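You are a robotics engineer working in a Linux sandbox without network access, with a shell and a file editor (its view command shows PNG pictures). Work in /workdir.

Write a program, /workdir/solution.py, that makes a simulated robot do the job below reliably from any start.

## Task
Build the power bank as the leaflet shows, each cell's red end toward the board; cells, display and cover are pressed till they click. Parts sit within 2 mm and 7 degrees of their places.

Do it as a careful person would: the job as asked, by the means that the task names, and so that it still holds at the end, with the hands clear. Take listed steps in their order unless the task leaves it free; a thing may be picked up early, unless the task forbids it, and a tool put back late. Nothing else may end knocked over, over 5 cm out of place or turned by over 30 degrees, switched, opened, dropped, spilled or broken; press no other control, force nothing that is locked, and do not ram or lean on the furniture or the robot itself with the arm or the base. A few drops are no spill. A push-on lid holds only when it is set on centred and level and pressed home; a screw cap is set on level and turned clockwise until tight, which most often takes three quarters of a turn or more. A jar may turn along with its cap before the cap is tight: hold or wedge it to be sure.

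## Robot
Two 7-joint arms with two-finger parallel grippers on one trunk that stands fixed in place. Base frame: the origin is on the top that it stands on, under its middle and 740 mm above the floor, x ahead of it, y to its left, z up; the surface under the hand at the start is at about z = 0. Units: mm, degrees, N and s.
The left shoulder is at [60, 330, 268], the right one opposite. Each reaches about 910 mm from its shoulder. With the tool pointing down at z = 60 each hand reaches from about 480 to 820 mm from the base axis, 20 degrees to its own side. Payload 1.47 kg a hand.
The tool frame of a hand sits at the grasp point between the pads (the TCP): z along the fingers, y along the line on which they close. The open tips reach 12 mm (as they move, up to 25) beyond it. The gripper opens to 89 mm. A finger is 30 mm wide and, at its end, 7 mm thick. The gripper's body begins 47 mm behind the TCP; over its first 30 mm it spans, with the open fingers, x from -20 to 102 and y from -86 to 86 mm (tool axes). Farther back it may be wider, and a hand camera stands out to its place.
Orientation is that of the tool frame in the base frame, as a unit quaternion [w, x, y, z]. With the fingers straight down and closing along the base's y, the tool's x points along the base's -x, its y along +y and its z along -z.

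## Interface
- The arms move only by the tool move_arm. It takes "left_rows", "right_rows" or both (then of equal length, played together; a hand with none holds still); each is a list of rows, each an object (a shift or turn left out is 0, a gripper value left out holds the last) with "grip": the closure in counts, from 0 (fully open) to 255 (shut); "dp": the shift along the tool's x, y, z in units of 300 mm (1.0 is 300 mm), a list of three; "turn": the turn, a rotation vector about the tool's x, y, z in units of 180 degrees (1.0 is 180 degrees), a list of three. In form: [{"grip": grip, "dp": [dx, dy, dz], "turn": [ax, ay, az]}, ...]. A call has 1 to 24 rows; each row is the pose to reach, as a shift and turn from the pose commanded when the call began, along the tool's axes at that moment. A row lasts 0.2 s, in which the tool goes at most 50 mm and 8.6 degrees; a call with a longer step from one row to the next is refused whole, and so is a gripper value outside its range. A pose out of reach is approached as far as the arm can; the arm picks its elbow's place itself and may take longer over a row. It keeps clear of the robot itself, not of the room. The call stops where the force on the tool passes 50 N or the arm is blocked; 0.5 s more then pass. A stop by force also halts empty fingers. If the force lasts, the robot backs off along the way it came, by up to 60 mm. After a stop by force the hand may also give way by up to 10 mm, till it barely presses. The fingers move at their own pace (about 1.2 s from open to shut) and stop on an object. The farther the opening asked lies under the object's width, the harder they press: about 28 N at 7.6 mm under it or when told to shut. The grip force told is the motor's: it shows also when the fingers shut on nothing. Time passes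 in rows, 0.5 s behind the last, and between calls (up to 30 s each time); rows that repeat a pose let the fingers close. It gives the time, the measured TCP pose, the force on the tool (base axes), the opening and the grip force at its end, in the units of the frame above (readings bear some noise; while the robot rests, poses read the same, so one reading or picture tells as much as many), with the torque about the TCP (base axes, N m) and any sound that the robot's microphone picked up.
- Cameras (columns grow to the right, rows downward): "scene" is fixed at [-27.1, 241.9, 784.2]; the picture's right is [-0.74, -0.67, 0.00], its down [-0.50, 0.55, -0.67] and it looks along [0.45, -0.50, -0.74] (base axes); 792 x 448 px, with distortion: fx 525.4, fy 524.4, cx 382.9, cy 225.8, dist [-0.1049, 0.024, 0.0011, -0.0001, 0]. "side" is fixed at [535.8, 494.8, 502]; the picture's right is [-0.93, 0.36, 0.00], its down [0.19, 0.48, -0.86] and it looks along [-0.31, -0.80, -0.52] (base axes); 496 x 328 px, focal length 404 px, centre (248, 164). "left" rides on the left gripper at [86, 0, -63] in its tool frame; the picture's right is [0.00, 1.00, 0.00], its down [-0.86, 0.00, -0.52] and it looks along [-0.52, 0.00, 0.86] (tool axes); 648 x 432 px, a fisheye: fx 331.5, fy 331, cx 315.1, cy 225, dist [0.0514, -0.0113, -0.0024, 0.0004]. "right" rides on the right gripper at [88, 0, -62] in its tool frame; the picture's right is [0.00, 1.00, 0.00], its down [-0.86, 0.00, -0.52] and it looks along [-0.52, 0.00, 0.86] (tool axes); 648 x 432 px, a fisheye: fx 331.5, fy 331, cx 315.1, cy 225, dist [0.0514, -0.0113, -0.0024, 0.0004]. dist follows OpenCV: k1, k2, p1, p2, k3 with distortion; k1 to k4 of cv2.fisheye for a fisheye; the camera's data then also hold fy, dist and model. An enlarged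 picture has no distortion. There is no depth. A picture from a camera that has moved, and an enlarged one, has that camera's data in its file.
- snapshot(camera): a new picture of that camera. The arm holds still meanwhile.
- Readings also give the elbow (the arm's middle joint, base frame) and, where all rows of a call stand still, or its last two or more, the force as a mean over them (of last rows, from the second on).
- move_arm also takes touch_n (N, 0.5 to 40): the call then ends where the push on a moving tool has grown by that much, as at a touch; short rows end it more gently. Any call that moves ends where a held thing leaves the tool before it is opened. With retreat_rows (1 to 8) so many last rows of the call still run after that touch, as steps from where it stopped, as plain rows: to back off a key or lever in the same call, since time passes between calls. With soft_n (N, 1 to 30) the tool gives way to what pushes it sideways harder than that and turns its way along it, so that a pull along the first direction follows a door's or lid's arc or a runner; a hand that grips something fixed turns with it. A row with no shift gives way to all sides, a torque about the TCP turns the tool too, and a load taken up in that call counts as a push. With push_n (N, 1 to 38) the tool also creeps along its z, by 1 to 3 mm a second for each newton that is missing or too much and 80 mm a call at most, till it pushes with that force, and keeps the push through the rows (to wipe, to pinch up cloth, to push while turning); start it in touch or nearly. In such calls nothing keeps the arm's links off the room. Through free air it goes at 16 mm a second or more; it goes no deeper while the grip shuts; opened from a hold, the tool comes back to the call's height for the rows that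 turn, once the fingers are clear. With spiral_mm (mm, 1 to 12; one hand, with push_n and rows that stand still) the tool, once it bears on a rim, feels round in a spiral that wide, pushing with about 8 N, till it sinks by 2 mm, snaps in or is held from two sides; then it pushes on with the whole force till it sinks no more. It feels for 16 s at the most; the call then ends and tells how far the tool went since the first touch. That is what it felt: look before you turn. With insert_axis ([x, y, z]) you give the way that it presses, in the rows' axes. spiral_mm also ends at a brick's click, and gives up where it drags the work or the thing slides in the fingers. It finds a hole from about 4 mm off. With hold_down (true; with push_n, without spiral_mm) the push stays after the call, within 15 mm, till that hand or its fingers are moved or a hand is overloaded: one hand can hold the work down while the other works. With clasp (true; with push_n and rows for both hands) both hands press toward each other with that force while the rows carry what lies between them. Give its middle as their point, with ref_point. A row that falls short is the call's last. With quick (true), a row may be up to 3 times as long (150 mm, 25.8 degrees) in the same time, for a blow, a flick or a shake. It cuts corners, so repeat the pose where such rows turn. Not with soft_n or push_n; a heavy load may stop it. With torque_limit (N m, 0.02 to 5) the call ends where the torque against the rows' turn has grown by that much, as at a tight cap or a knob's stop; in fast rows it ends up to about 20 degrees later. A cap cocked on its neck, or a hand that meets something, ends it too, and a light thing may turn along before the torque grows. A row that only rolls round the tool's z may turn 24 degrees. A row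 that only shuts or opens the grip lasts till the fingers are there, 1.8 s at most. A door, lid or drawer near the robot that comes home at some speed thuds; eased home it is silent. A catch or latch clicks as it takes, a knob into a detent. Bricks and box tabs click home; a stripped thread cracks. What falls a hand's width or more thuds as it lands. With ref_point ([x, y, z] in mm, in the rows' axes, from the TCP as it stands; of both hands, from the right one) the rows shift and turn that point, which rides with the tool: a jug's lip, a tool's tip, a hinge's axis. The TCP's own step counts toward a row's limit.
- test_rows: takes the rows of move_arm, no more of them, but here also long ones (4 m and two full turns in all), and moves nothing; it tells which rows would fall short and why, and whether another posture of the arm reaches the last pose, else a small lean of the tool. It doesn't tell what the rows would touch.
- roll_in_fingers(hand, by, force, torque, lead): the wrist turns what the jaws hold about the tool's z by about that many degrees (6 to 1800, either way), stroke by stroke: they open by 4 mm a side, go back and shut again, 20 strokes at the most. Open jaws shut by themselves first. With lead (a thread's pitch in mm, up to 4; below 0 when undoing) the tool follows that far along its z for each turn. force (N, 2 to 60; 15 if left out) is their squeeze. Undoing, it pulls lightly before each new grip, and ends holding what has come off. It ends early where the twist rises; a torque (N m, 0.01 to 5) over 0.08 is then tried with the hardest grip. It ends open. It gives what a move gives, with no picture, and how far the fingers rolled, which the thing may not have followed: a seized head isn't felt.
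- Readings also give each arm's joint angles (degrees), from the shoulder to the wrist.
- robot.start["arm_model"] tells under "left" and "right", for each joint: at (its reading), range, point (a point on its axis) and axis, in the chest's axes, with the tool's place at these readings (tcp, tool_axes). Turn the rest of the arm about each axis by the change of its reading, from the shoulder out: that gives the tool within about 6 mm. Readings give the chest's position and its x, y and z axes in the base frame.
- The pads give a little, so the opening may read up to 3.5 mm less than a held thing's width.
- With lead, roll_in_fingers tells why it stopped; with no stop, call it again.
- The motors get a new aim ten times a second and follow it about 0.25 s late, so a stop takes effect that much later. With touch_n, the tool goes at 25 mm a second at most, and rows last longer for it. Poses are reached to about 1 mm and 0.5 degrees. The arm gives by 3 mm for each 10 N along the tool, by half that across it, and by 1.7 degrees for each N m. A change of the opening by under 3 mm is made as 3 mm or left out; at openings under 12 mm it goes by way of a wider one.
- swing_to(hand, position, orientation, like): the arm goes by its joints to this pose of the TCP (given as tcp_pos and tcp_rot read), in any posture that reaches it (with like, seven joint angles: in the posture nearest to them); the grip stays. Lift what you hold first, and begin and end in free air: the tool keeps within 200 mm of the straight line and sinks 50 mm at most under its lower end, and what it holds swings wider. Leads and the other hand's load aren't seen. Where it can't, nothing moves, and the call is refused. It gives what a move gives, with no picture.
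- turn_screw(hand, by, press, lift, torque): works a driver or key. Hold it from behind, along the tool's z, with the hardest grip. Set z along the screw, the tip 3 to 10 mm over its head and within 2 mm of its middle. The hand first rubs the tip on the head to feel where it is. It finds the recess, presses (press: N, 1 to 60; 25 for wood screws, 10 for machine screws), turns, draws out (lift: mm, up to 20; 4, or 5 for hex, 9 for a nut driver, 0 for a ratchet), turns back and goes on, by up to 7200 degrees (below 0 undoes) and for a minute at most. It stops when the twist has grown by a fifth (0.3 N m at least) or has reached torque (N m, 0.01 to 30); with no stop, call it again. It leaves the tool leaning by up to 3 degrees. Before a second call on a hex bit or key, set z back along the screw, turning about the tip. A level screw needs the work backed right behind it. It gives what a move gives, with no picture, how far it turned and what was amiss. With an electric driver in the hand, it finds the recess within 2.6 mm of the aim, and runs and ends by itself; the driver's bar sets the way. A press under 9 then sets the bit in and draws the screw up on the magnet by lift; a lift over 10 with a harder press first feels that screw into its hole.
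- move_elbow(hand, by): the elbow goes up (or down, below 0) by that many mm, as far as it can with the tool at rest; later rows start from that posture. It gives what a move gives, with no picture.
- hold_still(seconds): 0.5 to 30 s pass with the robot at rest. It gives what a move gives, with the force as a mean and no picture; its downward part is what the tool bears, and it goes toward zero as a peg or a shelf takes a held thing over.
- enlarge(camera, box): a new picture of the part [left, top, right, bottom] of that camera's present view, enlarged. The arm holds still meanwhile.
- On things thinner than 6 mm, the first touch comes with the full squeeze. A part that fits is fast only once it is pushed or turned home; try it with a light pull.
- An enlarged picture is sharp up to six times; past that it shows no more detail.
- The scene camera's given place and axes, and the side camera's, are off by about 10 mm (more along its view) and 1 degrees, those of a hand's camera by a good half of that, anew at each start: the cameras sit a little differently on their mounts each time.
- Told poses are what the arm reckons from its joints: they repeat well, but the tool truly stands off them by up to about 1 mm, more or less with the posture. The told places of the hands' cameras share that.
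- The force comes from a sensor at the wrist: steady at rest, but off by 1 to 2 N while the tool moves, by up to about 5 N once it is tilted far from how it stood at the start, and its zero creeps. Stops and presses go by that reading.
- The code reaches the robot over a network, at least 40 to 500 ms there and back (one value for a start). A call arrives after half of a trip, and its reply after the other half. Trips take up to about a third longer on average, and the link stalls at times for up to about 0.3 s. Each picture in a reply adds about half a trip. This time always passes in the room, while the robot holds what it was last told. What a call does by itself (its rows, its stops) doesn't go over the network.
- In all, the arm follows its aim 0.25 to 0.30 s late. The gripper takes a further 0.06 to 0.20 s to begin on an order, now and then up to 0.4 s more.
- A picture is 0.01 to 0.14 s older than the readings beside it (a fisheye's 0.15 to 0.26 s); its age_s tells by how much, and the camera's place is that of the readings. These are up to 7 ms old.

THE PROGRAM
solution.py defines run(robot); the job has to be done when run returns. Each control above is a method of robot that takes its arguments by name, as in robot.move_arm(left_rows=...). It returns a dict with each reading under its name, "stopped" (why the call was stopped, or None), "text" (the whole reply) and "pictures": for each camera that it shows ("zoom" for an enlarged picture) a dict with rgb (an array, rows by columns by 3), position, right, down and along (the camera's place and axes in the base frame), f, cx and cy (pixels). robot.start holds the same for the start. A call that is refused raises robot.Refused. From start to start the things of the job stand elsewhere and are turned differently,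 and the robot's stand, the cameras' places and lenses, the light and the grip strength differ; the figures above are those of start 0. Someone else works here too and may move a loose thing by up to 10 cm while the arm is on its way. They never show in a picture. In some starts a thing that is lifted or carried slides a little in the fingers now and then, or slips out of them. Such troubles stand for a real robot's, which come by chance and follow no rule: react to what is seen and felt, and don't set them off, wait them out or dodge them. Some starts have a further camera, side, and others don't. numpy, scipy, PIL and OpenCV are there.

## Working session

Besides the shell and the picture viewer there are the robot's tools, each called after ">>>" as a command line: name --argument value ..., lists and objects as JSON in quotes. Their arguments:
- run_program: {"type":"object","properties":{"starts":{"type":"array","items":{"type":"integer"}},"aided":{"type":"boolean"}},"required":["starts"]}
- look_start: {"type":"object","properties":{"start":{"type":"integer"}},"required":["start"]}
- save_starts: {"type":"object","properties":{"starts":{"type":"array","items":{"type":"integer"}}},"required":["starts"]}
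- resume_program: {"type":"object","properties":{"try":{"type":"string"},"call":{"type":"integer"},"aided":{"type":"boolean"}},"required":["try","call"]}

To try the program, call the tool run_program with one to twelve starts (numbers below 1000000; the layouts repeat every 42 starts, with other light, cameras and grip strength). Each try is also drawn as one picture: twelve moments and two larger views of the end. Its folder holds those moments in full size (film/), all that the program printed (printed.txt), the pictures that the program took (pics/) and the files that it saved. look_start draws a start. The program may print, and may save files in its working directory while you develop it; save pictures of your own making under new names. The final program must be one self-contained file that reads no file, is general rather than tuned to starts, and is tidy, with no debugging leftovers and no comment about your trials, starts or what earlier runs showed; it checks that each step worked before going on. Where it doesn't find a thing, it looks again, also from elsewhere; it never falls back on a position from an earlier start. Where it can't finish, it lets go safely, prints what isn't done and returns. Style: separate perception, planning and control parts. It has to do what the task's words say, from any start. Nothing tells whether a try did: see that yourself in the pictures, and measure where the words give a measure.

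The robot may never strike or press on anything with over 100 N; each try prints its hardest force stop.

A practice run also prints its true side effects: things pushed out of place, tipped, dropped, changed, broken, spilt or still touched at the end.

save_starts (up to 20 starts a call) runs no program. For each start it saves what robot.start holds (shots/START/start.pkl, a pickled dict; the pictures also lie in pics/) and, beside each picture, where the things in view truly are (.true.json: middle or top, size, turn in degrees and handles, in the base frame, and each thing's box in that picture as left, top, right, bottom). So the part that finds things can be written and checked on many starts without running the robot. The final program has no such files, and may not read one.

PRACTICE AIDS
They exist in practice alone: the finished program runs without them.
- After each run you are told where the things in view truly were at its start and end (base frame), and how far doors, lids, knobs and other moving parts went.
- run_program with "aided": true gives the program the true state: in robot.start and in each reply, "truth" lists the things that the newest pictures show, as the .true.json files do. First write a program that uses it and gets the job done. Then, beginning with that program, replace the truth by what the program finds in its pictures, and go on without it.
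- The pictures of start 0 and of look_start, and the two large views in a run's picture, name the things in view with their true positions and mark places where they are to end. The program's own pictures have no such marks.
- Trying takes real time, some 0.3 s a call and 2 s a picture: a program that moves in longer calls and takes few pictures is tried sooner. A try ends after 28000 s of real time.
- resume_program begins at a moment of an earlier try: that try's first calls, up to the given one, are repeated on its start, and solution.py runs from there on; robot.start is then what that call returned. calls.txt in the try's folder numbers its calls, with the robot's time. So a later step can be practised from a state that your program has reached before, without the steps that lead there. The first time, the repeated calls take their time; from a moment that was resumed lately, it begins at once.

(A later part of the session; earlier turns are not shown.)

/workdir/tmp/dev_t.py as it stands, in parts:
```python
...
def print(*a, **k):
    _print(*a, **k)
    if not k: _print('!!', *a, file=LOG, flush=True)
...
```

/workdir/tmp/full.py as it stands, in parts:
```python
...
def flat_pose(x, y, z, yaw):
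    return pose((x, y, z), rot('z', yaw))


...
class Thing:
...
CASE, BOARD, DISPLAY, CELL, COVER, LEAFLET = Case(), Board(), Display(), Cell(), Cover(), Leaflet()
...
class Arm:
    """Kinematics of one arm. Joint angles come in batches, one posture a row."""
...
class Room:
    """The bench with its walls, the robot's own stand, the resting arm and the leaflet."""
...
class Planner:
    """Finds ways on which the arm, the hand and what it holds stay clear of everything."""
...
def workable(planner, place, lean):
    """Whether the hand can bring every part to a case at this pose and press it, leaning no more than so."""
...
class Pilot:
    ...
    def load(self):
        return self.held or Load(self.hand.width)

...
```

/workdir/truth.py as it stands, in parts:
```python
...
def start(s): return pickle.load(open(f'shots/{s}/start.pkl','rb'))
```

>>> run_program --starts '[32,33,34,35,36,37,38,39,40,41]'

```text
start 32: the program ran to its end; ended at 505 s after 312 calls; force stops 0; side effects: none; picture: runs/066_start32/film.png
truly, at the start (base frame, mm): power bank case middle [313.0, -86.0, 9.0], turned 35.0 degrees; charger board middle [349.0, 65.0, 14.0], turned -77.0 degrees; purple cell middle [379.0, -254.0, 12.0], turned 107.0 degrees; purple cell middle [447.0, -405.0, 9.0], turned -14.0 degrees; purple cell middle [236.0, -212.0, 9.0], turned -96.0 degrees; purple cell middle [541.0, -418.0, 9.0], turned -89.0 degrees; charge display middle [421.0, 81.0, 14.0], turned -77.0 degrees; power bank cover middle [454.0, -138.0, 10.0], turned -90.0 degrees; power bank leaflet middle [629.0, -104.0, 133.0], turned -95.0 degrees; cell mat middle [399.0, -323.0, 4.0], turned -90.0 degrees; small parts mat middle [382.0, 72.0, 5.0],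 turned -77.0 degrees; black work mat middle [404.0, -138.0, 2.0], turned -90.0 degrees; scrap tray middle [399.0, 213.0, 11.0], turned -90.0 degrees
truly, at the end (base frame, mm): power bank case middle [315.0, -83.0, 9.0], turned 35.0 degrees; charger board middle [257.0, -125.0, 14.0], turned 35.0 degrees; purple cell middle [292.0, -86.0, 14.0], turned 36.0 degrees; purple cell middle [362.0, -63.0, 14.0], turned 36.0 degrees; purple cell middle [304.0, -104.0, 14.0], turned 35.0 degrees; purple cell middle [349.0, -45.0, 14.0], turned 36.0 degrees; charge display middle [261.0, -122.0, 19.0], turned 35.0 degrees; power bank cover middle [315.0, -83.0, 20.0], turned 35.0 degrees; black work mat middle [405.0, -138.0, 2.0], turned -90.0 degrees; small parts mat middle [382.0, 72.0, 5.0], turned -77.0 degrees; power bank leaflet middle [629.0, -104.0, 133.0], turned -95.0 degrees; scrap tray middle [399.0, 213.0, 11.0], turned -90.0 degrees; cell mat middle [399.0, -323.0, 4.0], turned -90.0 degrees; phone cover middle [369.0, 398.0, 29.0], turned -90.0 degrees; blue battery middle [429.0, 590.0, 14.0], turned -90.0 degrees; green parts mat middle [389.0, 590.0, 5.0], turned -90.0 degrees
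cell: the cell slipped out of the fingers
cell: the cell slipped out of the fingers
The power bank is built.

start 33: the program ran to its end; ended at 490 s after 309 calls; force stops 0; side effects: none; picture: runs/066_start33/film.png
truly, at the start (base frame, mm): power bank case middle [152.0, -207.0, 8.0], turned -164.0 degrees; charger board middle [203.0, 76.0, 14.0], turned -88.0 degrees; purple cell middle [261.0, -65.0, 12.0], turned -134.0 degrees; purple cell middle [238.0, -411.0, 9.0], turned -169.0 degrees; purple cell middle [283.0, -320.0, 12.0], turned 22.0 degrees; purple cell middle [438.0, -434.0, 9.0], turned 132.0 degrees; charge display middle [277.0, 78.0, 14.0], turned -88.0 degrees; power bank cover middle [355.0, -154.0, 10.0], turned -89.0 degrees; power bank leaflet middle [529.0, -86.0, 133.0], turned -92.0 degrees; black work mat middle [305.0, -155.0, 2.0], turned -89.0 degrees; cell mat middle [299.0, -323.0, 4.0], turned -90.0 degrees; small parts mat middle [237.0, 77.0, 5.0], turned -88.0 degrees; scrap tray middle [299.0, 213.0, 11.0], turned -90.0 degrees
truly, at the end (base frame, mm): power bank case middle [184.0, -64.0, 7.0], turned -103.0 degrees; charger board middle [201.0, 6.0, 11.0], turned -103.0 degrees; purple cell middle [178.0, -41.0, 11.0], turned -103.0 degrees; purple cell middle [162.0, -110.0, 11.0], turned -103.0 degrees; purple cell middle [200.0, -46.0, 11.0], turned -102.0 degrees; purple cell middle [184.0, -115.0, 11.0], turned -103.0 degrees; charge display middle [200.0, 1.0, 16.0], turned -103.0 degrees; power bank cover middle [184.0, -64.0, 17.0], turned -103.0 degrees; power bank leaflet middle [529.0, -86.0, 133.0], turned -92.0 degrees; black work mat middle [305.0, -155.0, 2.0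], turned -89.0 degrees; small parts mat middle [237.0, 77.0, 5.0], turned -88.0 degrees; scrap tray middle [299.0, 213.0, 11.0], turned -90.0 degrees; cell mat middle [299.0, -323.0, 4.0], turned -90.0 degrees; orange phone leaflet middle [533.0, 398.0, 133.0], turned -90.0 degrees; phone cover middle [269.0, 398.0, 29.0], turned -90.0 degrees; blue battery middle [329.0, 590.0, 14.0], turned -90.0 degrees
board: the case is not seen where it was
The power bank is built.

start 34: the program ran to its end; ended at 365 s after 271 calls; force stops 0; side effects: none; picture: runs/066_start34/film.png
truly, at the start (base frame, mm): power bank case middle [362.0, -138.0, 10.0], turned -90.0 degrees; charger board middle [305.0, 48.0, 14.0], turned -92.0 degrees; purple cell middle [214.0, -298.0, 9.0], turned 58.0 degrees; purple cell middle [208.0, -120.0, 9.0], turned 155.0 degrees; purple cell middle [305.0, -256.0, 9.0], turned 159.0 degrees; purple cell middle [285.0, -194.0, 11.0], turned -20.0 degrees; charge display middle [379.0, 45.0, 14.0], turned -92.0 degrees; power bank cover middle [454.0, -138.0, 10.0], turned -90.0 degrees; cell mat middle [399.0, -323.0, 4.0], turned -90.0 degrees; power bank leaflet middle [633.0, -172.0, 133.0], turned -89.0 degrees; black work mat middle [404.0, -138.0, 2.0], turned -90.0 degrees; small parts mat middle [339.0, 47.0, 5.0], turned -92.0 degrees; scrap tray middle [399.0, 213.0, 11.0], turned -90.0 degrees
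truly, at the end (base frame, mm): power bank case middle [364.0, -138.0, 9.0], turned -90.0 degrees; charger board middle [364.0, -66.0, 14.0], turned -90.0 degrees; purple cell middle [375.0, -188.0, 14.0], turned -90.0 degrees; purple cell middle [352.0, -188.0, 14.0], turned -90.0 degrees; purple cell middle [375.0, -117.0, 14.0], turned -91.0 degrees; purple cell middle [353.0, -117.0, 14.0], turned -90.0 degrees; charge display middle [364.0, -71.0, 19.0], turned -91.0 degrees; power bank cover middle [364.0, -138.0, 20.0], turned -90.0 degrees; small parts mat middle [339.0, 47.0, 5.0], turned -92.0 degrees; black work mat middle [404.0, -138.0, 2.0], turned -90.0 degrees; scrap tray middle [399.0, 213.0, 11.0], turned -90.0 degrees; power bank leaflet middle [633.0, -172.0, 133.0], turned -89.0 degrees; cell mat middle [399.0, -323.0, 4.0], turned -90.0 degrees; phone cover middle [369.0, 398.0, 29.0], turned -90.0 degrees; blue battery middle [429.0, 590.0, 14.0], turned -90.0 degrees; green parts mat middle [389.0, 590.0, 5.0], turned -90.0 degrees
The power bank is built.

start 35: the program ran to its end; ended at 379 s after 285 calls; force stops 0; side effects: none; picture: runs/066_start35/film.png
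truly, at the start (base frame, mm): power bank case middle [344.0, -129.0, 10.0], turned -84.0 degrees; charger board middle [329.0, 86.0, 14.0], turned -81.0 degrees; purple cell middle [298.0, -294.0, 9.0], turned 41.0 degrees; purple cell middle [217.0, -156.0, 9.0], turned 128.0 degrees; purple cell middle [414.0, -60.0, 12.0], turned 81.0 degrees; purple cell middle [464.0, -321.0, 12.0], turned -64.0 degrees; charge display middle [402.0, 97.0, 14.0], turned -81.0 degrees; power bank cover middle [470.0, -128.0, 10.0], turned -88.0 degrees; cell mat middle [397.0, -353.0, 4.0], turned -64.0 degrees; small parts mat middle [363.0, 91.0, 5.0], turned -81.0 degrees; power bank leaflet middle [648.0, -148.0, 133.0], turned -91.0 degrees; black work mat middle [420.0, -129.0, 2.0], turned -88.0 degrees; scrap tray middle [399.0, 213.0, 11.0], turned -90.0 degrees
truly, at the end (base frame, mm): power bank case middle [346.0, -127.0, 9.0], turned -84.0 degrees; charger board middle [339.0, -56.0, 14.0], turned -84.0 degrees; purple cell middle [340.0, -178.0, 14.0], turned -84.0 degrees; purple cell middle [355.0, -105.0, 14.0], turned -84.0 degrees; purple cell middle [333.0, -107.0, 14.0], turned -84.0 degrees; purple cell middle [362.0, -176.0, 14.0], turned -85.0 degrees; charge display middle [339.0, -61.0, 19.0], turned -84.0 degrees; power bank cover middle [346.0, -127.0, 20.0], turned -85.0 degrees; black work mat middle [420.0, -129.0, 2.0], turned -88.0 degrees; small parts mat middle [363.0, 91.0, 5.0], turned -81.0 degrees; scrap tray middle [399.0, 213.0, 11.0], turned -90.0 degrees; power bank leaflet middle [648.0, -148.0, 133.0], turned -91.0 degrees; cell mat middle [397.0, -353.0, 4.0], turned -64.0 degrees; phone cover middle [369.0, 398.0, 29.0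], turned -90.0 degrees; blue battery middle [429.0, 590.0, 14.0], turned -90.0 degrees; green parts mat middle [389.0, 590.0, 5.0], turned -90.0 degrees
cell: the cell is not seen where it was
cover: the cover lies askew
The power bank is built.

start 36: the program ran to its end; ended at 465 s after 299 calls; force stops 0; side effects: none; picture: runs/066_start36/film.png
truly, at the start (base frame, mm): power bank case middle [216.0, -173.0, 7.0], turned 151.0 degrees; charger board middle [381.0, 63.0, 14.0], turned -100.0 degrees; purple cell middle [240.0, -410.0, 9.0], turned 88.0 degrees; purple cell middle [610.0, -375.0, 9.0], turned -60.0 degrees; purple cell middle [376.0, -280.0, 12.0], turned -98.0 degrees; purple cell middle [270.0, -323.0, 9.0], turned -79.0 degrees; charge display middle [454.0, 50.0, 14.0], turned -100.0 degrees; power bank cover middle [445.0, -119.0, 10.0], turned -90.0 degrees; black work mat middle [395.0, -119.0, 2.0], turned -90.0 degrees; small parts mat middle [415.0, 57.0, 5.0], turned -100.0 degrees; power bank leaflet middle [640.0, -98.0, 133.0], turned -94.0 degrees; cell mat middle [399.0, -323.0, 4.0], turned -90.0 degrees; scrap tray middle [399.0, 213.0, 11.0], turned -90.0 degrees
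truly, at the end (base frame, mm): power bank case middle [217.0, -174.0, 7.0], turned 151.0 degrees; charger board middle [280.0, -208.0, 11.0], turned 151.0 degrees; purple cell middle [179.0, -139.0, 11.0], turned 151.0 degrees; purple cell middle [168.0, -159.0, 11.0], turned 152.0 degrees; purple cell middle [230.0, -193.0, 11.0], turned 151.0 degrees; purple cell middle [241.0, -174.0, 11.0], turned 151.0 degrees; charge display middle [276.0, -206.0, 16.0], turned 151.0 degrees; power bank cover middle [217.0, -174.0, 17.0], turned 150.0 degrees; black work mat middle [395.0, -119.0, 2.0], turned -90.0 degrees; small parts mat middle [415.0, 57.0, 5.0], turned -100.0 degrees; power bank leaflet middle [640.0, -98.0, 133.0], turned -94.0 degrees; scrap tray middle [399.0, 213.0, 11.0], turned -90.0 degrees; cell mat middle [399.0, -323.0, 4.0], turned -90.0 degrees; phone cover middle [369.0, 398.0, 29.0], turned -90.0 degrees; blue battery middle [429.0, 590.0, 14.0], turned -90.0 degrees; green parts mat middle [389.0, 590.0, 5.0], turned -90.0 degrees
The power bank is built.

start 37: the program ran to its end; ended at 527 s after 338 calls; force stops 0; side effects: none; picture: runs/066_start37/film.png
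truly, at the start (base frame, mm): power bank case middle [211.0, -152.0, 7.0], turned -57.0 degrees; charger board middle [313.0, 83.0, 14.0], turned -104.0 degrees; purple cell middle [474.0, -423.0, 11.0], turned -130.0 degrees; purple cell middle [387.0, -430.0, 11.0], turned -95.0 degrees; purple cell middle [402.0, -233.0, 12.0], turned 119.0 degrees; purple cell middle [289.0, -321.0, 9.0], turned 80.0 degrees; charge display middle [385.0, 65.0, 14.0], turned -104.0 degrees; power bank cover middle [482.0, -115.0, 9.0], turned 88.0 degrees; black work mat middle [404.0, -138.0, 2.0], turned -90.0 degrees; cell mat middle [420.0, -362.0, 4.0], turned -87.0 degrees; power bank leaflet middle [632.0, -48.0, 133.0], turned -87.0 degrees; small parts mat middle [346.0, 75.0, 5.0], turned -104.0 degrees; scrap tray middle [399.0, 213.0, 11.0], turned -90.0 degrees
truly, at the end (base frame, mm): power bank case middle [210.0, -152.0, 7.0], turned -59.0 degrees; charger board middle [174.0, -91.0, 11.0], turned -59.0 degrees; purple cell middle [246.0, -189.0, 11.0], turned -58.0 degrees; purple cell middle [227.0, -200.0, 11.0], turned -59.0 degrees; purple cell middle [209.0, -128.0, 11.0], turned -60.0 degrees; purple cell middle [190.0, -140.0, 11.0], turned -59.0 degrees; charge display middle [176.0, -95.0, 16.0], turned -58.0 degrees; power bank cover middle [210.0, -152.0, 17.0], turned -59.0 degrees; black work mat middle [404.0, -138.0, 2.0], turned -90.0 degrees; small parts mat middle [346.0, 75.0, 5.0], turned -104.0 degrees; power bank leaflet middle [632.0, -48.0, 133.0], turned -87.0 degrees; scrap tray middle [399.0, 213.0, 11.0], turned -90.0 degrees; phone cover middle [369.0, 398.0, 29.0], turned -90.0 degrees; cell mat middle [420.0, -362.0,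 4.0], turned -87.0 degrees; blue battery middle [429.0, 590.0, 14.0], turned -90.0 degrees; green parts mat middle [389.0, 590.0, 5.0], turned -90.0 degrees
cell: the fingers shut at 10 mm, not on the cell
cover: the cover slipped out of the fingers
cover: there is no clear way
The power bank is built.

start 38: the program ran to its end; ended at 488 s after 340 calls; force stops 0; side effects: none; picture: runs/066_start38/film.png
truly, at the start (base frame, mm): power bank case middle [336.0, -122.0, 10.0], turned -92.0 degrees; charger board middle [295.0, 83.0, 14.0], turned -95.0 degrees; purple cell middle [241.0, -398.0, 9.0], turned 22.0 degrees; purple cell middle [190.0, -181.0, 9.0], turned -113.0 degrees; purple cell middle [263.0, -139.0, 11.0], turned -28.0 degrees; purple cell middle [401.0, -429.0, 9.0], turned 130.0 degrees; charge display middle [368.0, 77.0, 14.0], turned -95.0 degrees; power bank cover middle [428.0, -125.0, 10.0], turned -92.0 degrees; power bank leaflet middle [620.0, -134.0, 133.0], turned -88.0 degrees; small parts mat middle [328.0, 80.0, 5.0], turned -95.0 degrees; scrap tray middle [399.0, 213.0, 11.0], turned -90.0 degrees; black work mat middle [378.0, -123.0, 2.0], turned -92.0 degrees; cell mat middle [399.0, -323.0, 4.0], turned -90.0 degrees; orange phone leaflet middle [633.0, 398.0, 133.0], turned -90.0 degrees
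truly, at the end (base frame, mm): power bank case middle [337.0, -122.0, 9.0], turned -92.0 degrees; charger board middle [340.0, -51.0, 14.0], turned -92.0 degrees; purple cell middle [324.0, -172.0, 14.0], turned -92.0 degrees; purple cell middle [349.0, -101.0, 14.0], turned -91.0 degrees; purple cell middle [327.0, -101.0, 14.0], turned -92.0 degrees; purple cell middle [346.0, -172.0, 14.0], turned -93.0 degrees; charge display middle [339.0, -55.0, 19.0], turned -92.0 degrees; power bank cover middle [337.0, -122.0, 20.0], turned -92.0 degrees; black work mat middle [378.0, -123.0, 2.0], turned -92.0 degrees; small parts mat middle [328.0, 80.0, 5.0], turned -95.0 degrees; power bank leaflet middle [620.0, -134.0, 133.0], turned -88.0 degrees; scrap tray middle [399.0, 213.0, 11.0], turned -90.0 degrees; cell mat middle [399.0, -322.0, 4.0], turned -90.0 degrees; phone cover middle [369.0, 398.0, 29.0], turned -90.0 degrees; blue battery middle [429.0, 590.0, 14.0], turned -90.0 degrees; green parts mat middle [389.0, 590.0, 5.0], turned -90.0 degrees
cell: the cell slipped out of the fingers
cell: the cell slipped out of the fingers
cell: the cell slipped out of the fingers
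cover: the cover slipped out of the fingers
The power bank is built.

start 39: the program ran to its end; ended at 718 s after 442 calls; force stops 0; side effects: none; picture: runs/066_start39/film.png
truly, at the start (base frame, mm): power bank case middle [230.0, -120.0, 8.0], turned -146.0 degrees; charger board middle [297.0, 63.0, 14.0], turned -91.0 degrees; purple cell middle [565.0, -409.0, 9.0], turned -148.0 degrees; purple cell middle [242.0, -239.0, 9.0], turned 106.0 degrees; purple cell middle [456.0, -433.0, 9.0], turned -179.0 degrees; purple cell middle [138.0, -264.0, 9.0], turned 74.0 degrees; charge display middle [371.0, 62.0, 14.0], turned -91.0 degrees; power bank cover middle [414.0, -127.0, 10.0], turned -53.0 degrees; black work mat middle [374.0, -124.0, 2.0], turned -89.0 degrees; cell mat middle [399.0, -323.0, 4.0], turned -90.0 degrees; small parts mat middle [331.0, 63.0, 5.0], turned -91.0 degrees; power bank leaflet middle [652.0, -141.0, 133.0], turned -91.0 degrees; scrap tray middle [399.0, 213.0, 11.0], turned -90.0 degrees
truly, at the end (base frame, mm): power bank case middle [232.0, -117.0, 8.0], turned -146.0 degrees; charger board middle [291.0, -77.0, 14.0], turned -146.0 degrees; purple cell middle [185.0, -136.0, 12.0], turned -146.0 degrees; purple cell middle [243.0, -96.0, 13.0], turned -146.0 degrees; purple cell middle [256.0, -115.0, 13.0], turned -146.0 degrees; purple cell middle [197.0, -155.0, 12.0], turned -146.0 degrees; charge display middle [287.0, -79.0, 19.0], turned -146.0 degrees; power bank cover middle [232.0, -117.0, 19.0], turned -145.0 degrees; black work mat middle [374.0, -124.0, 2.0], turned -89.0 degrees; small parts mat middle [331.0, 63.0, 5.0], turned -91.0 degrees; scrap tray middle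 [399.0, 213.0, 11.0], turned -90.0 degrees; power bank leaflet middle [652.0, -141.0, 133.0], turned -91.0 degrees; cell mat middle [399.0, -323.0, 4.0], turned -90.0 degrees; phone cover middle [369.0, 398.0, 29.0], turned -90.0 degrees; blue battery middle [429.0, 590.0, 14.0], turned -90.0 degrees; green parts mat middle [389.0, 590.0, 5.0], turned -90.0 degrees
cell: no grip of the cell bears a closer look
cell: the cell is not seen where it was
cell: the cell does not sit in the fingers as it should
cell: the cell does not sit in the fingers as it should
The power bank is built.

start 40: the program ran to its end; ended at 2123 s after 961 calls; force stops 0; side effects: none; picture: runs/066_start40/film.png
truly, at the start (base frame, mm): power bank case middle [349.0, -436.0, 7.0], turned -176.0 degrees; charger board middle [318.0, 87.0, 14.0], turned -110.0 degrees; purple cell middle [163.0, -179.0, 9.0], turned 1.0 degrees; purple cell middle [294.0, -89.0, 11.0], turned -19.0 degrees; purple cell middle [259.0, -242.0, 9.0], turned -2.0 degrees; purple cell middle [160.0, -272.0, 9.0], turned -166.0 degrees; charge display middle [387.0, 62.0, 14.0], turned -110.0 degrees; power bank cover middle [466.0, -140.0, 10.0], turned -89.0 degrees; cell mat middle [399.0, -323.0, 4.0], turned -90.0 degrees; black work mat middle [416.0, -141.0, 2.0], turned -89.0 degrees; power bank leaflet middle [630.0, -106.0, 133.0], turned -88.0 degrees; small parts mat middle [350.0, 75.0, 5.0], turned -110.0 degrees; scrap tray middle [399.0, 213.0, 11.0], turned -90.0 degrees
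truly, at the end (base frame, mm): power bank case middle [347.0, -437.0, 7.0], turned -178.0 degrees; charger board middle [418.0, -435.0, 11.0], turned -178.0 degrees; purple cell middle [248.0, -110.0, 9.0], turned -22.0 degrees; purple cell middle [297.0, -428.0, 11.0], turned -177.0 degrees; purple cell middle [368.0, -425.0, 11.0], turned -178.0 degrees; purple cell middle [368.0, -447.0, 11.0], turned -179.0 degrees; charge display middle [414.0, -435.0, 16.0], turned -178.0 degrees; power bank cover middle [466.0, -140.0, 10.0], turned -88.0 degrees; black work mat middle [416.0, -141.0, 2.0], turned -88.0 degrees; small parts mat middle [350.0, 75.0, 5.0], turned -110.0 degrees; cell mat middle [399.0, -323.0, 4.0], turned -90.0 degrees; scrap tray middle [399.0, 213.0, 11.0], turned -90.0 degrees; phone cover middle [369.0, 398.0, 29.0], turned -90.0 degrees; power bank leaflet middle [630.0, -106.0, 133.0], turned -88.0 degrees; blue battery middle [429.0, 590.0, 14.0], turned -90.0 degrees; green parts mat middle [389.0, 590.0, 5.0], turned -90.0 degrees
board: the board lies askew
display: the display does not sit in the fingers as it should
cell: the fingers have no room at the seat
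cell: the fingers have no room at the seat
cell: the fingers have no room at the seat
cell: the fingers have no room at the seat
cell: the fingers have no room at the seat
cell: the fingers have no room at the seat
cell: the fingers have no room at the seat
cell: stopped in row 2 (right hand): the arm was blocked; the commanded pose is now the measured one
cell: the cell did not click
cell: the cell was out of reach of a grip and was shoved
cell: the cell was out of reach of a grip and was shoved
cell: the cell was out of reach of a grip and was shoved
cell: the cell was out of reach of a grip and was shoved
cell: the cell was out of reach of a grip and was shoved
cell: the cell was out of reach of a grip and was shoved
cell: the cell was out of reach of a grip and was shoved
cell: the cell was out of reach of a grip and was shoved
cell: there is no clear way
cell: there is no clear way
cell: there is no clear way
cell: there is no clear way
cell: there is no clear way
cell: there is no clear way
cell: there is no clear way
Not built in: cell, cover

start 41: the program ran to its end; ended at 757 s after 405 calls; force stops 0; side effects: none; picture: runs/066_start41/film.png
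truly, at the start (base frame, mm): power bank case middle [130.0, -161.0, 7.0], turned -67.0 degrees; charger board middle [180.0, 55.0, 14.0], turned -95.0 degrees; purple cell middle [272.0, -52.0, 12.0], turned 83.0 degrees; purple cell middle [258.0, -161.0, 12.0], turned 160.0 degrees; purple cell middle [304.0, -244.0, 12.0], turned -84.0 degrees; purple cell middle [386.0, -262.0, 9.0], turned 169.0 degrees; charge display middle [254.0, 48.0, 14.0], turned -95.0 degrees; power bank cover middle [354.0, -138.0, 10.0], turned -90.0 degrees; power bank leaflet middle [539.0, -107.0, 133.0], turned -91.0 degrees; black work mat middle [304.0, -138.0, 2.0], turned -90.0 degrees; small parts mat middle [214.0, 52.0, 5.0], turned -95.0 degrees; cell mat middle [299.0, -323.0, 4.0], turned -90.0 degrees; scrap tray middle [299.0, 213.0, 11.0], turned -90.0 degrees
truly, at the end (base frame, mm): power bank case middle [131.0, -162.0, 7.0], turned -67.0 degrees; charger board middle [104.0, -96.0, 11.0], turned -67.0 degrees; purple cell middle [133.0, -138.0, 11.0], turned -66.0 degrees; purple cell middle [113.0, -147.0, 11.0], turned -67.0 degrees; purple cell middle [140.0, -212.0, 11.0], turned -67.0 degrees; purple cell middle [161.0, -204.0, 11.0], turned -67.0 degrees; charge display middle [105.0, -100.0, 16.0], turned -67.0 degrees; power bank cover middle [131.0, -162.0, 17.0], turned -67.0 degrees; black work mat middle [304.0, -138.0, 2.0], turned -90.0 degrees; power bank leaflet middle [539.0, -107.0, 133.0], turned -91.0 degrees; small parts mat middle [214.0, 52.0, 5.0], turned -95.0 degrees; scrap tray middle [299.0, 213.0, 11.0], turned -90.0 degrees; cell mat middle [299.0, -323.0, 4.0], turned -90.0 degrees; orange phone leaflet middle [533.0,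 398.0, 133.0], turned -90.0 degrees
display: the display slipped out of the fingers
display: the fingers met something on the way to the display
display: the fingers met something on the way to the display
display: the fingers met something on the way to the display
cell: there is no clear way
cell: the cell lies askew
The power bank is built.
```

View /workdir/runs/066_start40/film.png

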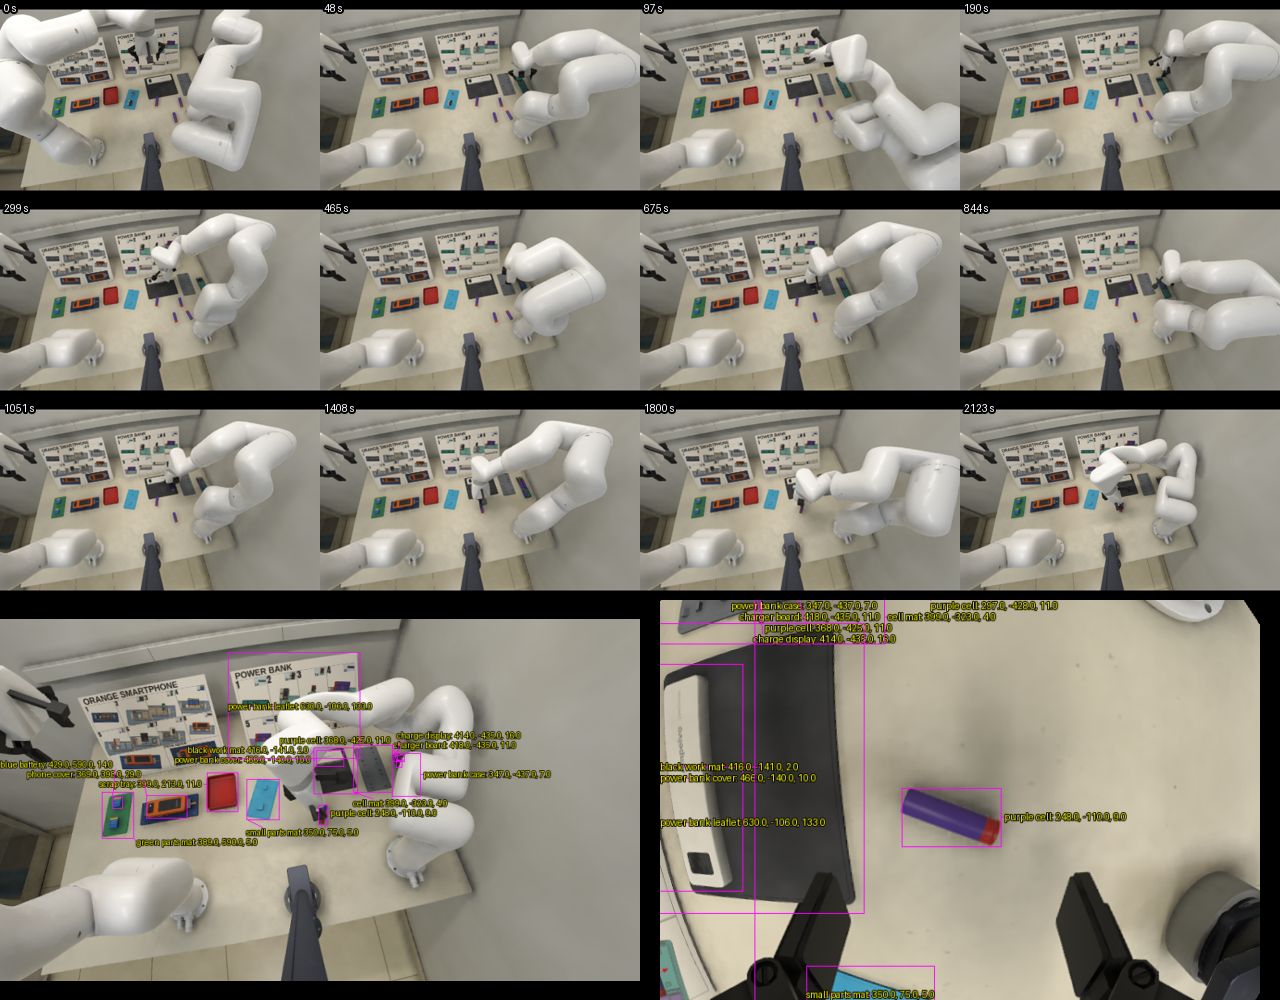

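```bash
cd /workdir && cp solution.py tmp/final_e80.py && sed -n '/^class Case/,/def __init__/p' src/b_parts.py | head -24; grep -n "^STEPS" -A4 src/b_parts.py
```

```text
class Case(Shape):
    name, low, high = 'case', (-88.8, -23.5, 0), (88.8, 23.5, 13)
    settled, vagueness = (3, 3, 0.4, 0.2, 0.2, 3), 4
    RIM, DIVIDER, FLOOR = 9.8, 11.9, 2.0
    BAYS, LANES = (-20.8, 50.0), (-11.05, 11.05)
    BOARD_SEAT = pose((-71.55, 0, 7.0))
    BOARD_ROOM = np.array((1.0, 1.5, 0, 0, 0, 5))    # how far the board can move in its seat, along and about each axis
    COVER_SEAT = pose((0, 0, RIM))
    WALLS = ([((-89, 21.4, 0), (89, 23.3, 9.4)), ((-89, -23.3, 0), (89, -21.4, 9.4)), ((-86, -20, 0), (-84.5, 20, 9))]
             + [((x - 2.6, -20, 0), (x + 2.6, 20, 11.5)) for x in (-56.3, 14.6, 85.4)]
             + [((x + dx - 3.3, -1.8, 0), (x + dx + 3.3, 1.8, 11)) for x in BAYS for dx in (-23.9, 23.9)])
    holds = (Hold(0, 47, (2.5,), (0, 15, -15, 30, -30, 50, -50, 68, -68)),)
    patches = (patch('teal', (14, 15), (-12, 12), 9, (1, 3)), patch('vivid', (-50, 80), (-14, 14), 8, (8, 3)),
               patch('red', (-49, -43), (-11, 11), 7, (2, 2)), patch('red', (22, 28), (-11, 11), 7, (2, 2)),
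               patch('teal', (85, 86), (-14, 14), 8, (1, 4)), patch('!teal', (-80, 80), (-30, 30), 6, (8, 2)),
               patch('!teal', (-95, 95), (-15, 15), 6, (2, 3)))

    def __init__(self, content=()):
473:STEPS = ((BOARD, Case.BOARD_SEAT), (DISPLAY, Case.BOARD_SEAT @ Board.DISPLAY_SEAT),
474-         *((CELL, Case.cell_seat(bay, lane)) for bay in (0, 1) for lane in (0, 1)), (COVER, Case.COVER_SEAT))
```

```bash
cd /workdir && cat > tmp/work1.py <<'EOF'
import sys; sys.path.insert(0,'.'); sys.path.insert(0,'tmp')
from full import *
import pickle,time,json,glob
st=pickle.load(open('shots/0/start.pkl','rb'))
arm,left=Arm(st,'right'),Arm(st,'left')
P=Planner(arm,Room(arm.shoulder,left.shoulder))
L={32:(313,-86,35,629,-104,-95),33:(152,-207,-164,529,-86,-92),34:(362,-138,-90,633,-172,-89),35:(344,-129,-84,648,-148,-91),36:(216,-173,151,640,-98,-94),37:(211,-152,-57,632,-48,-87),38:(336,-122,-92,620,-134,-88),39:(230,-120,-146,652,-141,-91),40:(349,-436,-176,630,-106,-88),41:(130,-161,-67,539,-107,-91)}
for s in range(32):
    T={}
    for f in glob.glob(f'shots/{s}/pics/*.true.json'):
        d=json.load(open(f))
        for t in (d if isinstance(d,list) else d.get('things',d)): T[t['name']]=t
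    def g(n):
        t=T[n]; k=[k for k in t if k.startswith('mid') or k in('position','pos','centre','center')][0]; u=[k for k in t if 'turn' in k or 'yaw' in k][0]; return (*t[k][:2],t[u])
    try: L[s]=(*g('power bank case'),*g('power bank leaflet'))
    except KeyError: pass
if __name__=='__main__':
  for s in sorted(L):
    x,y,a,lx,ly,la=L[s]; P.room.leaflet=Thing(LEAFLET,flat_pose(lx,ly,0,la)); c=flat_pose(x,y,1.5,a)
    r=[int(workable(P,c,l)) for l in (0,10,20,30)]
    if not all(r): print(s,L[s][:3],r,flush=True)
  print(len(L))
EOF
OMP_NUM_THREADS=1 timeout 400 python3 tmp/work1.py
cat > solution.py <<'EOF'
def run(robot):
    for k in ('right_joint angles','right_tcp_pos','right_tcp_rot','right_width','right_elbow'): print(k, robot.start[k])
EOF
tail -32 runs/066_start40/calls.txt | tr '\n' ';'
```

```text
0 (273.0, -187.0, 33.0) [0, 0, 1, 1]
6 (268.0, -147.0, 1.0) [0, 1, 1, 1]
8 (277.0, -181.0, 62.0) [0, 1, 1, 1]
14 (220.0, -90.0, 67.0) [0, 1, 1, 1]
16 (155.0, -72.0, -15.0) [0, 0, 0, 1]
21 (262.0, -209.0, 173.0) [0, 0, 1, 1]
33 (152, -207, -164) [0, 0, 0, 0]
36 (216, -173, 151) [0, 0, 1, 1]
37 (211, -152, -57) [0, 0, 1, 1]
39 (230, -120, -146) [0, 1, 1, 1]
40 (349, -436, -176) [0, 0, 0, 0]
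41 (130, -161, -67) [0, 0, 0, 0]
42
930 2028.0 s enlarge;931 2036.4 s move_arm;932 2039.1 s move_arm;933 2040.0 s move_arm;934 2041.2 s hold_still;935 2041.3 s enlarge;936 2043.4 s move_arm;937 2046.1 s move_arm;938 2047.7 s move_arm;939 2049.0 s move_arm;940 2050.1 s hold_still;941 2050.3 s enlarge;942 2053.2 s move_arm;943 2057.5 s move_arm;944 2058.6 s move_arm;945 2060.5 s move_arm;946 2061.7 s hold_still;947 2061.8 s enlarge;948 2093.4 s move_arm;949 2096.6 s move_arm;950 2099.4 s move_arm;951 2102.1 s move_arm;952 2104.8 s move_arm;953 2107.7 s move_arm;954 2110.2 s move_arm;955 2114.1 s move_arm;956 2115.6 s move_arm;957 2117.3 s move_arm;958 2119.4 s move_arm;959 2121.8 s move_arm;960 2123.0 s hold_still;961 2123.2 s enlarge;
```

```bash
cd /workdir && cp tmp/final_e80.py solution.py && wc -l solution.py && cat build.sh && ls src && ls runs | tail -5
```

```text
2479 solution.py
cat src/[a-i]_*.py > tmp/core.py; cat src/[a-z]_*.py > tmp/full.py
if [ "$1" = final ]; then cp tmp/full.py solution.py; else cat tmp/full.py ${1:-dev.py} > solution.py; fi
python3 -m py_compile solution.py
a_head.py
b_parts.py
d_fit.py
e_find.py
f_arm.py
g_plan.py
h_grips.py
i_hand.py
j_task.py
066_start37
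066_start38
066_start39
066_start40
066_start41
```

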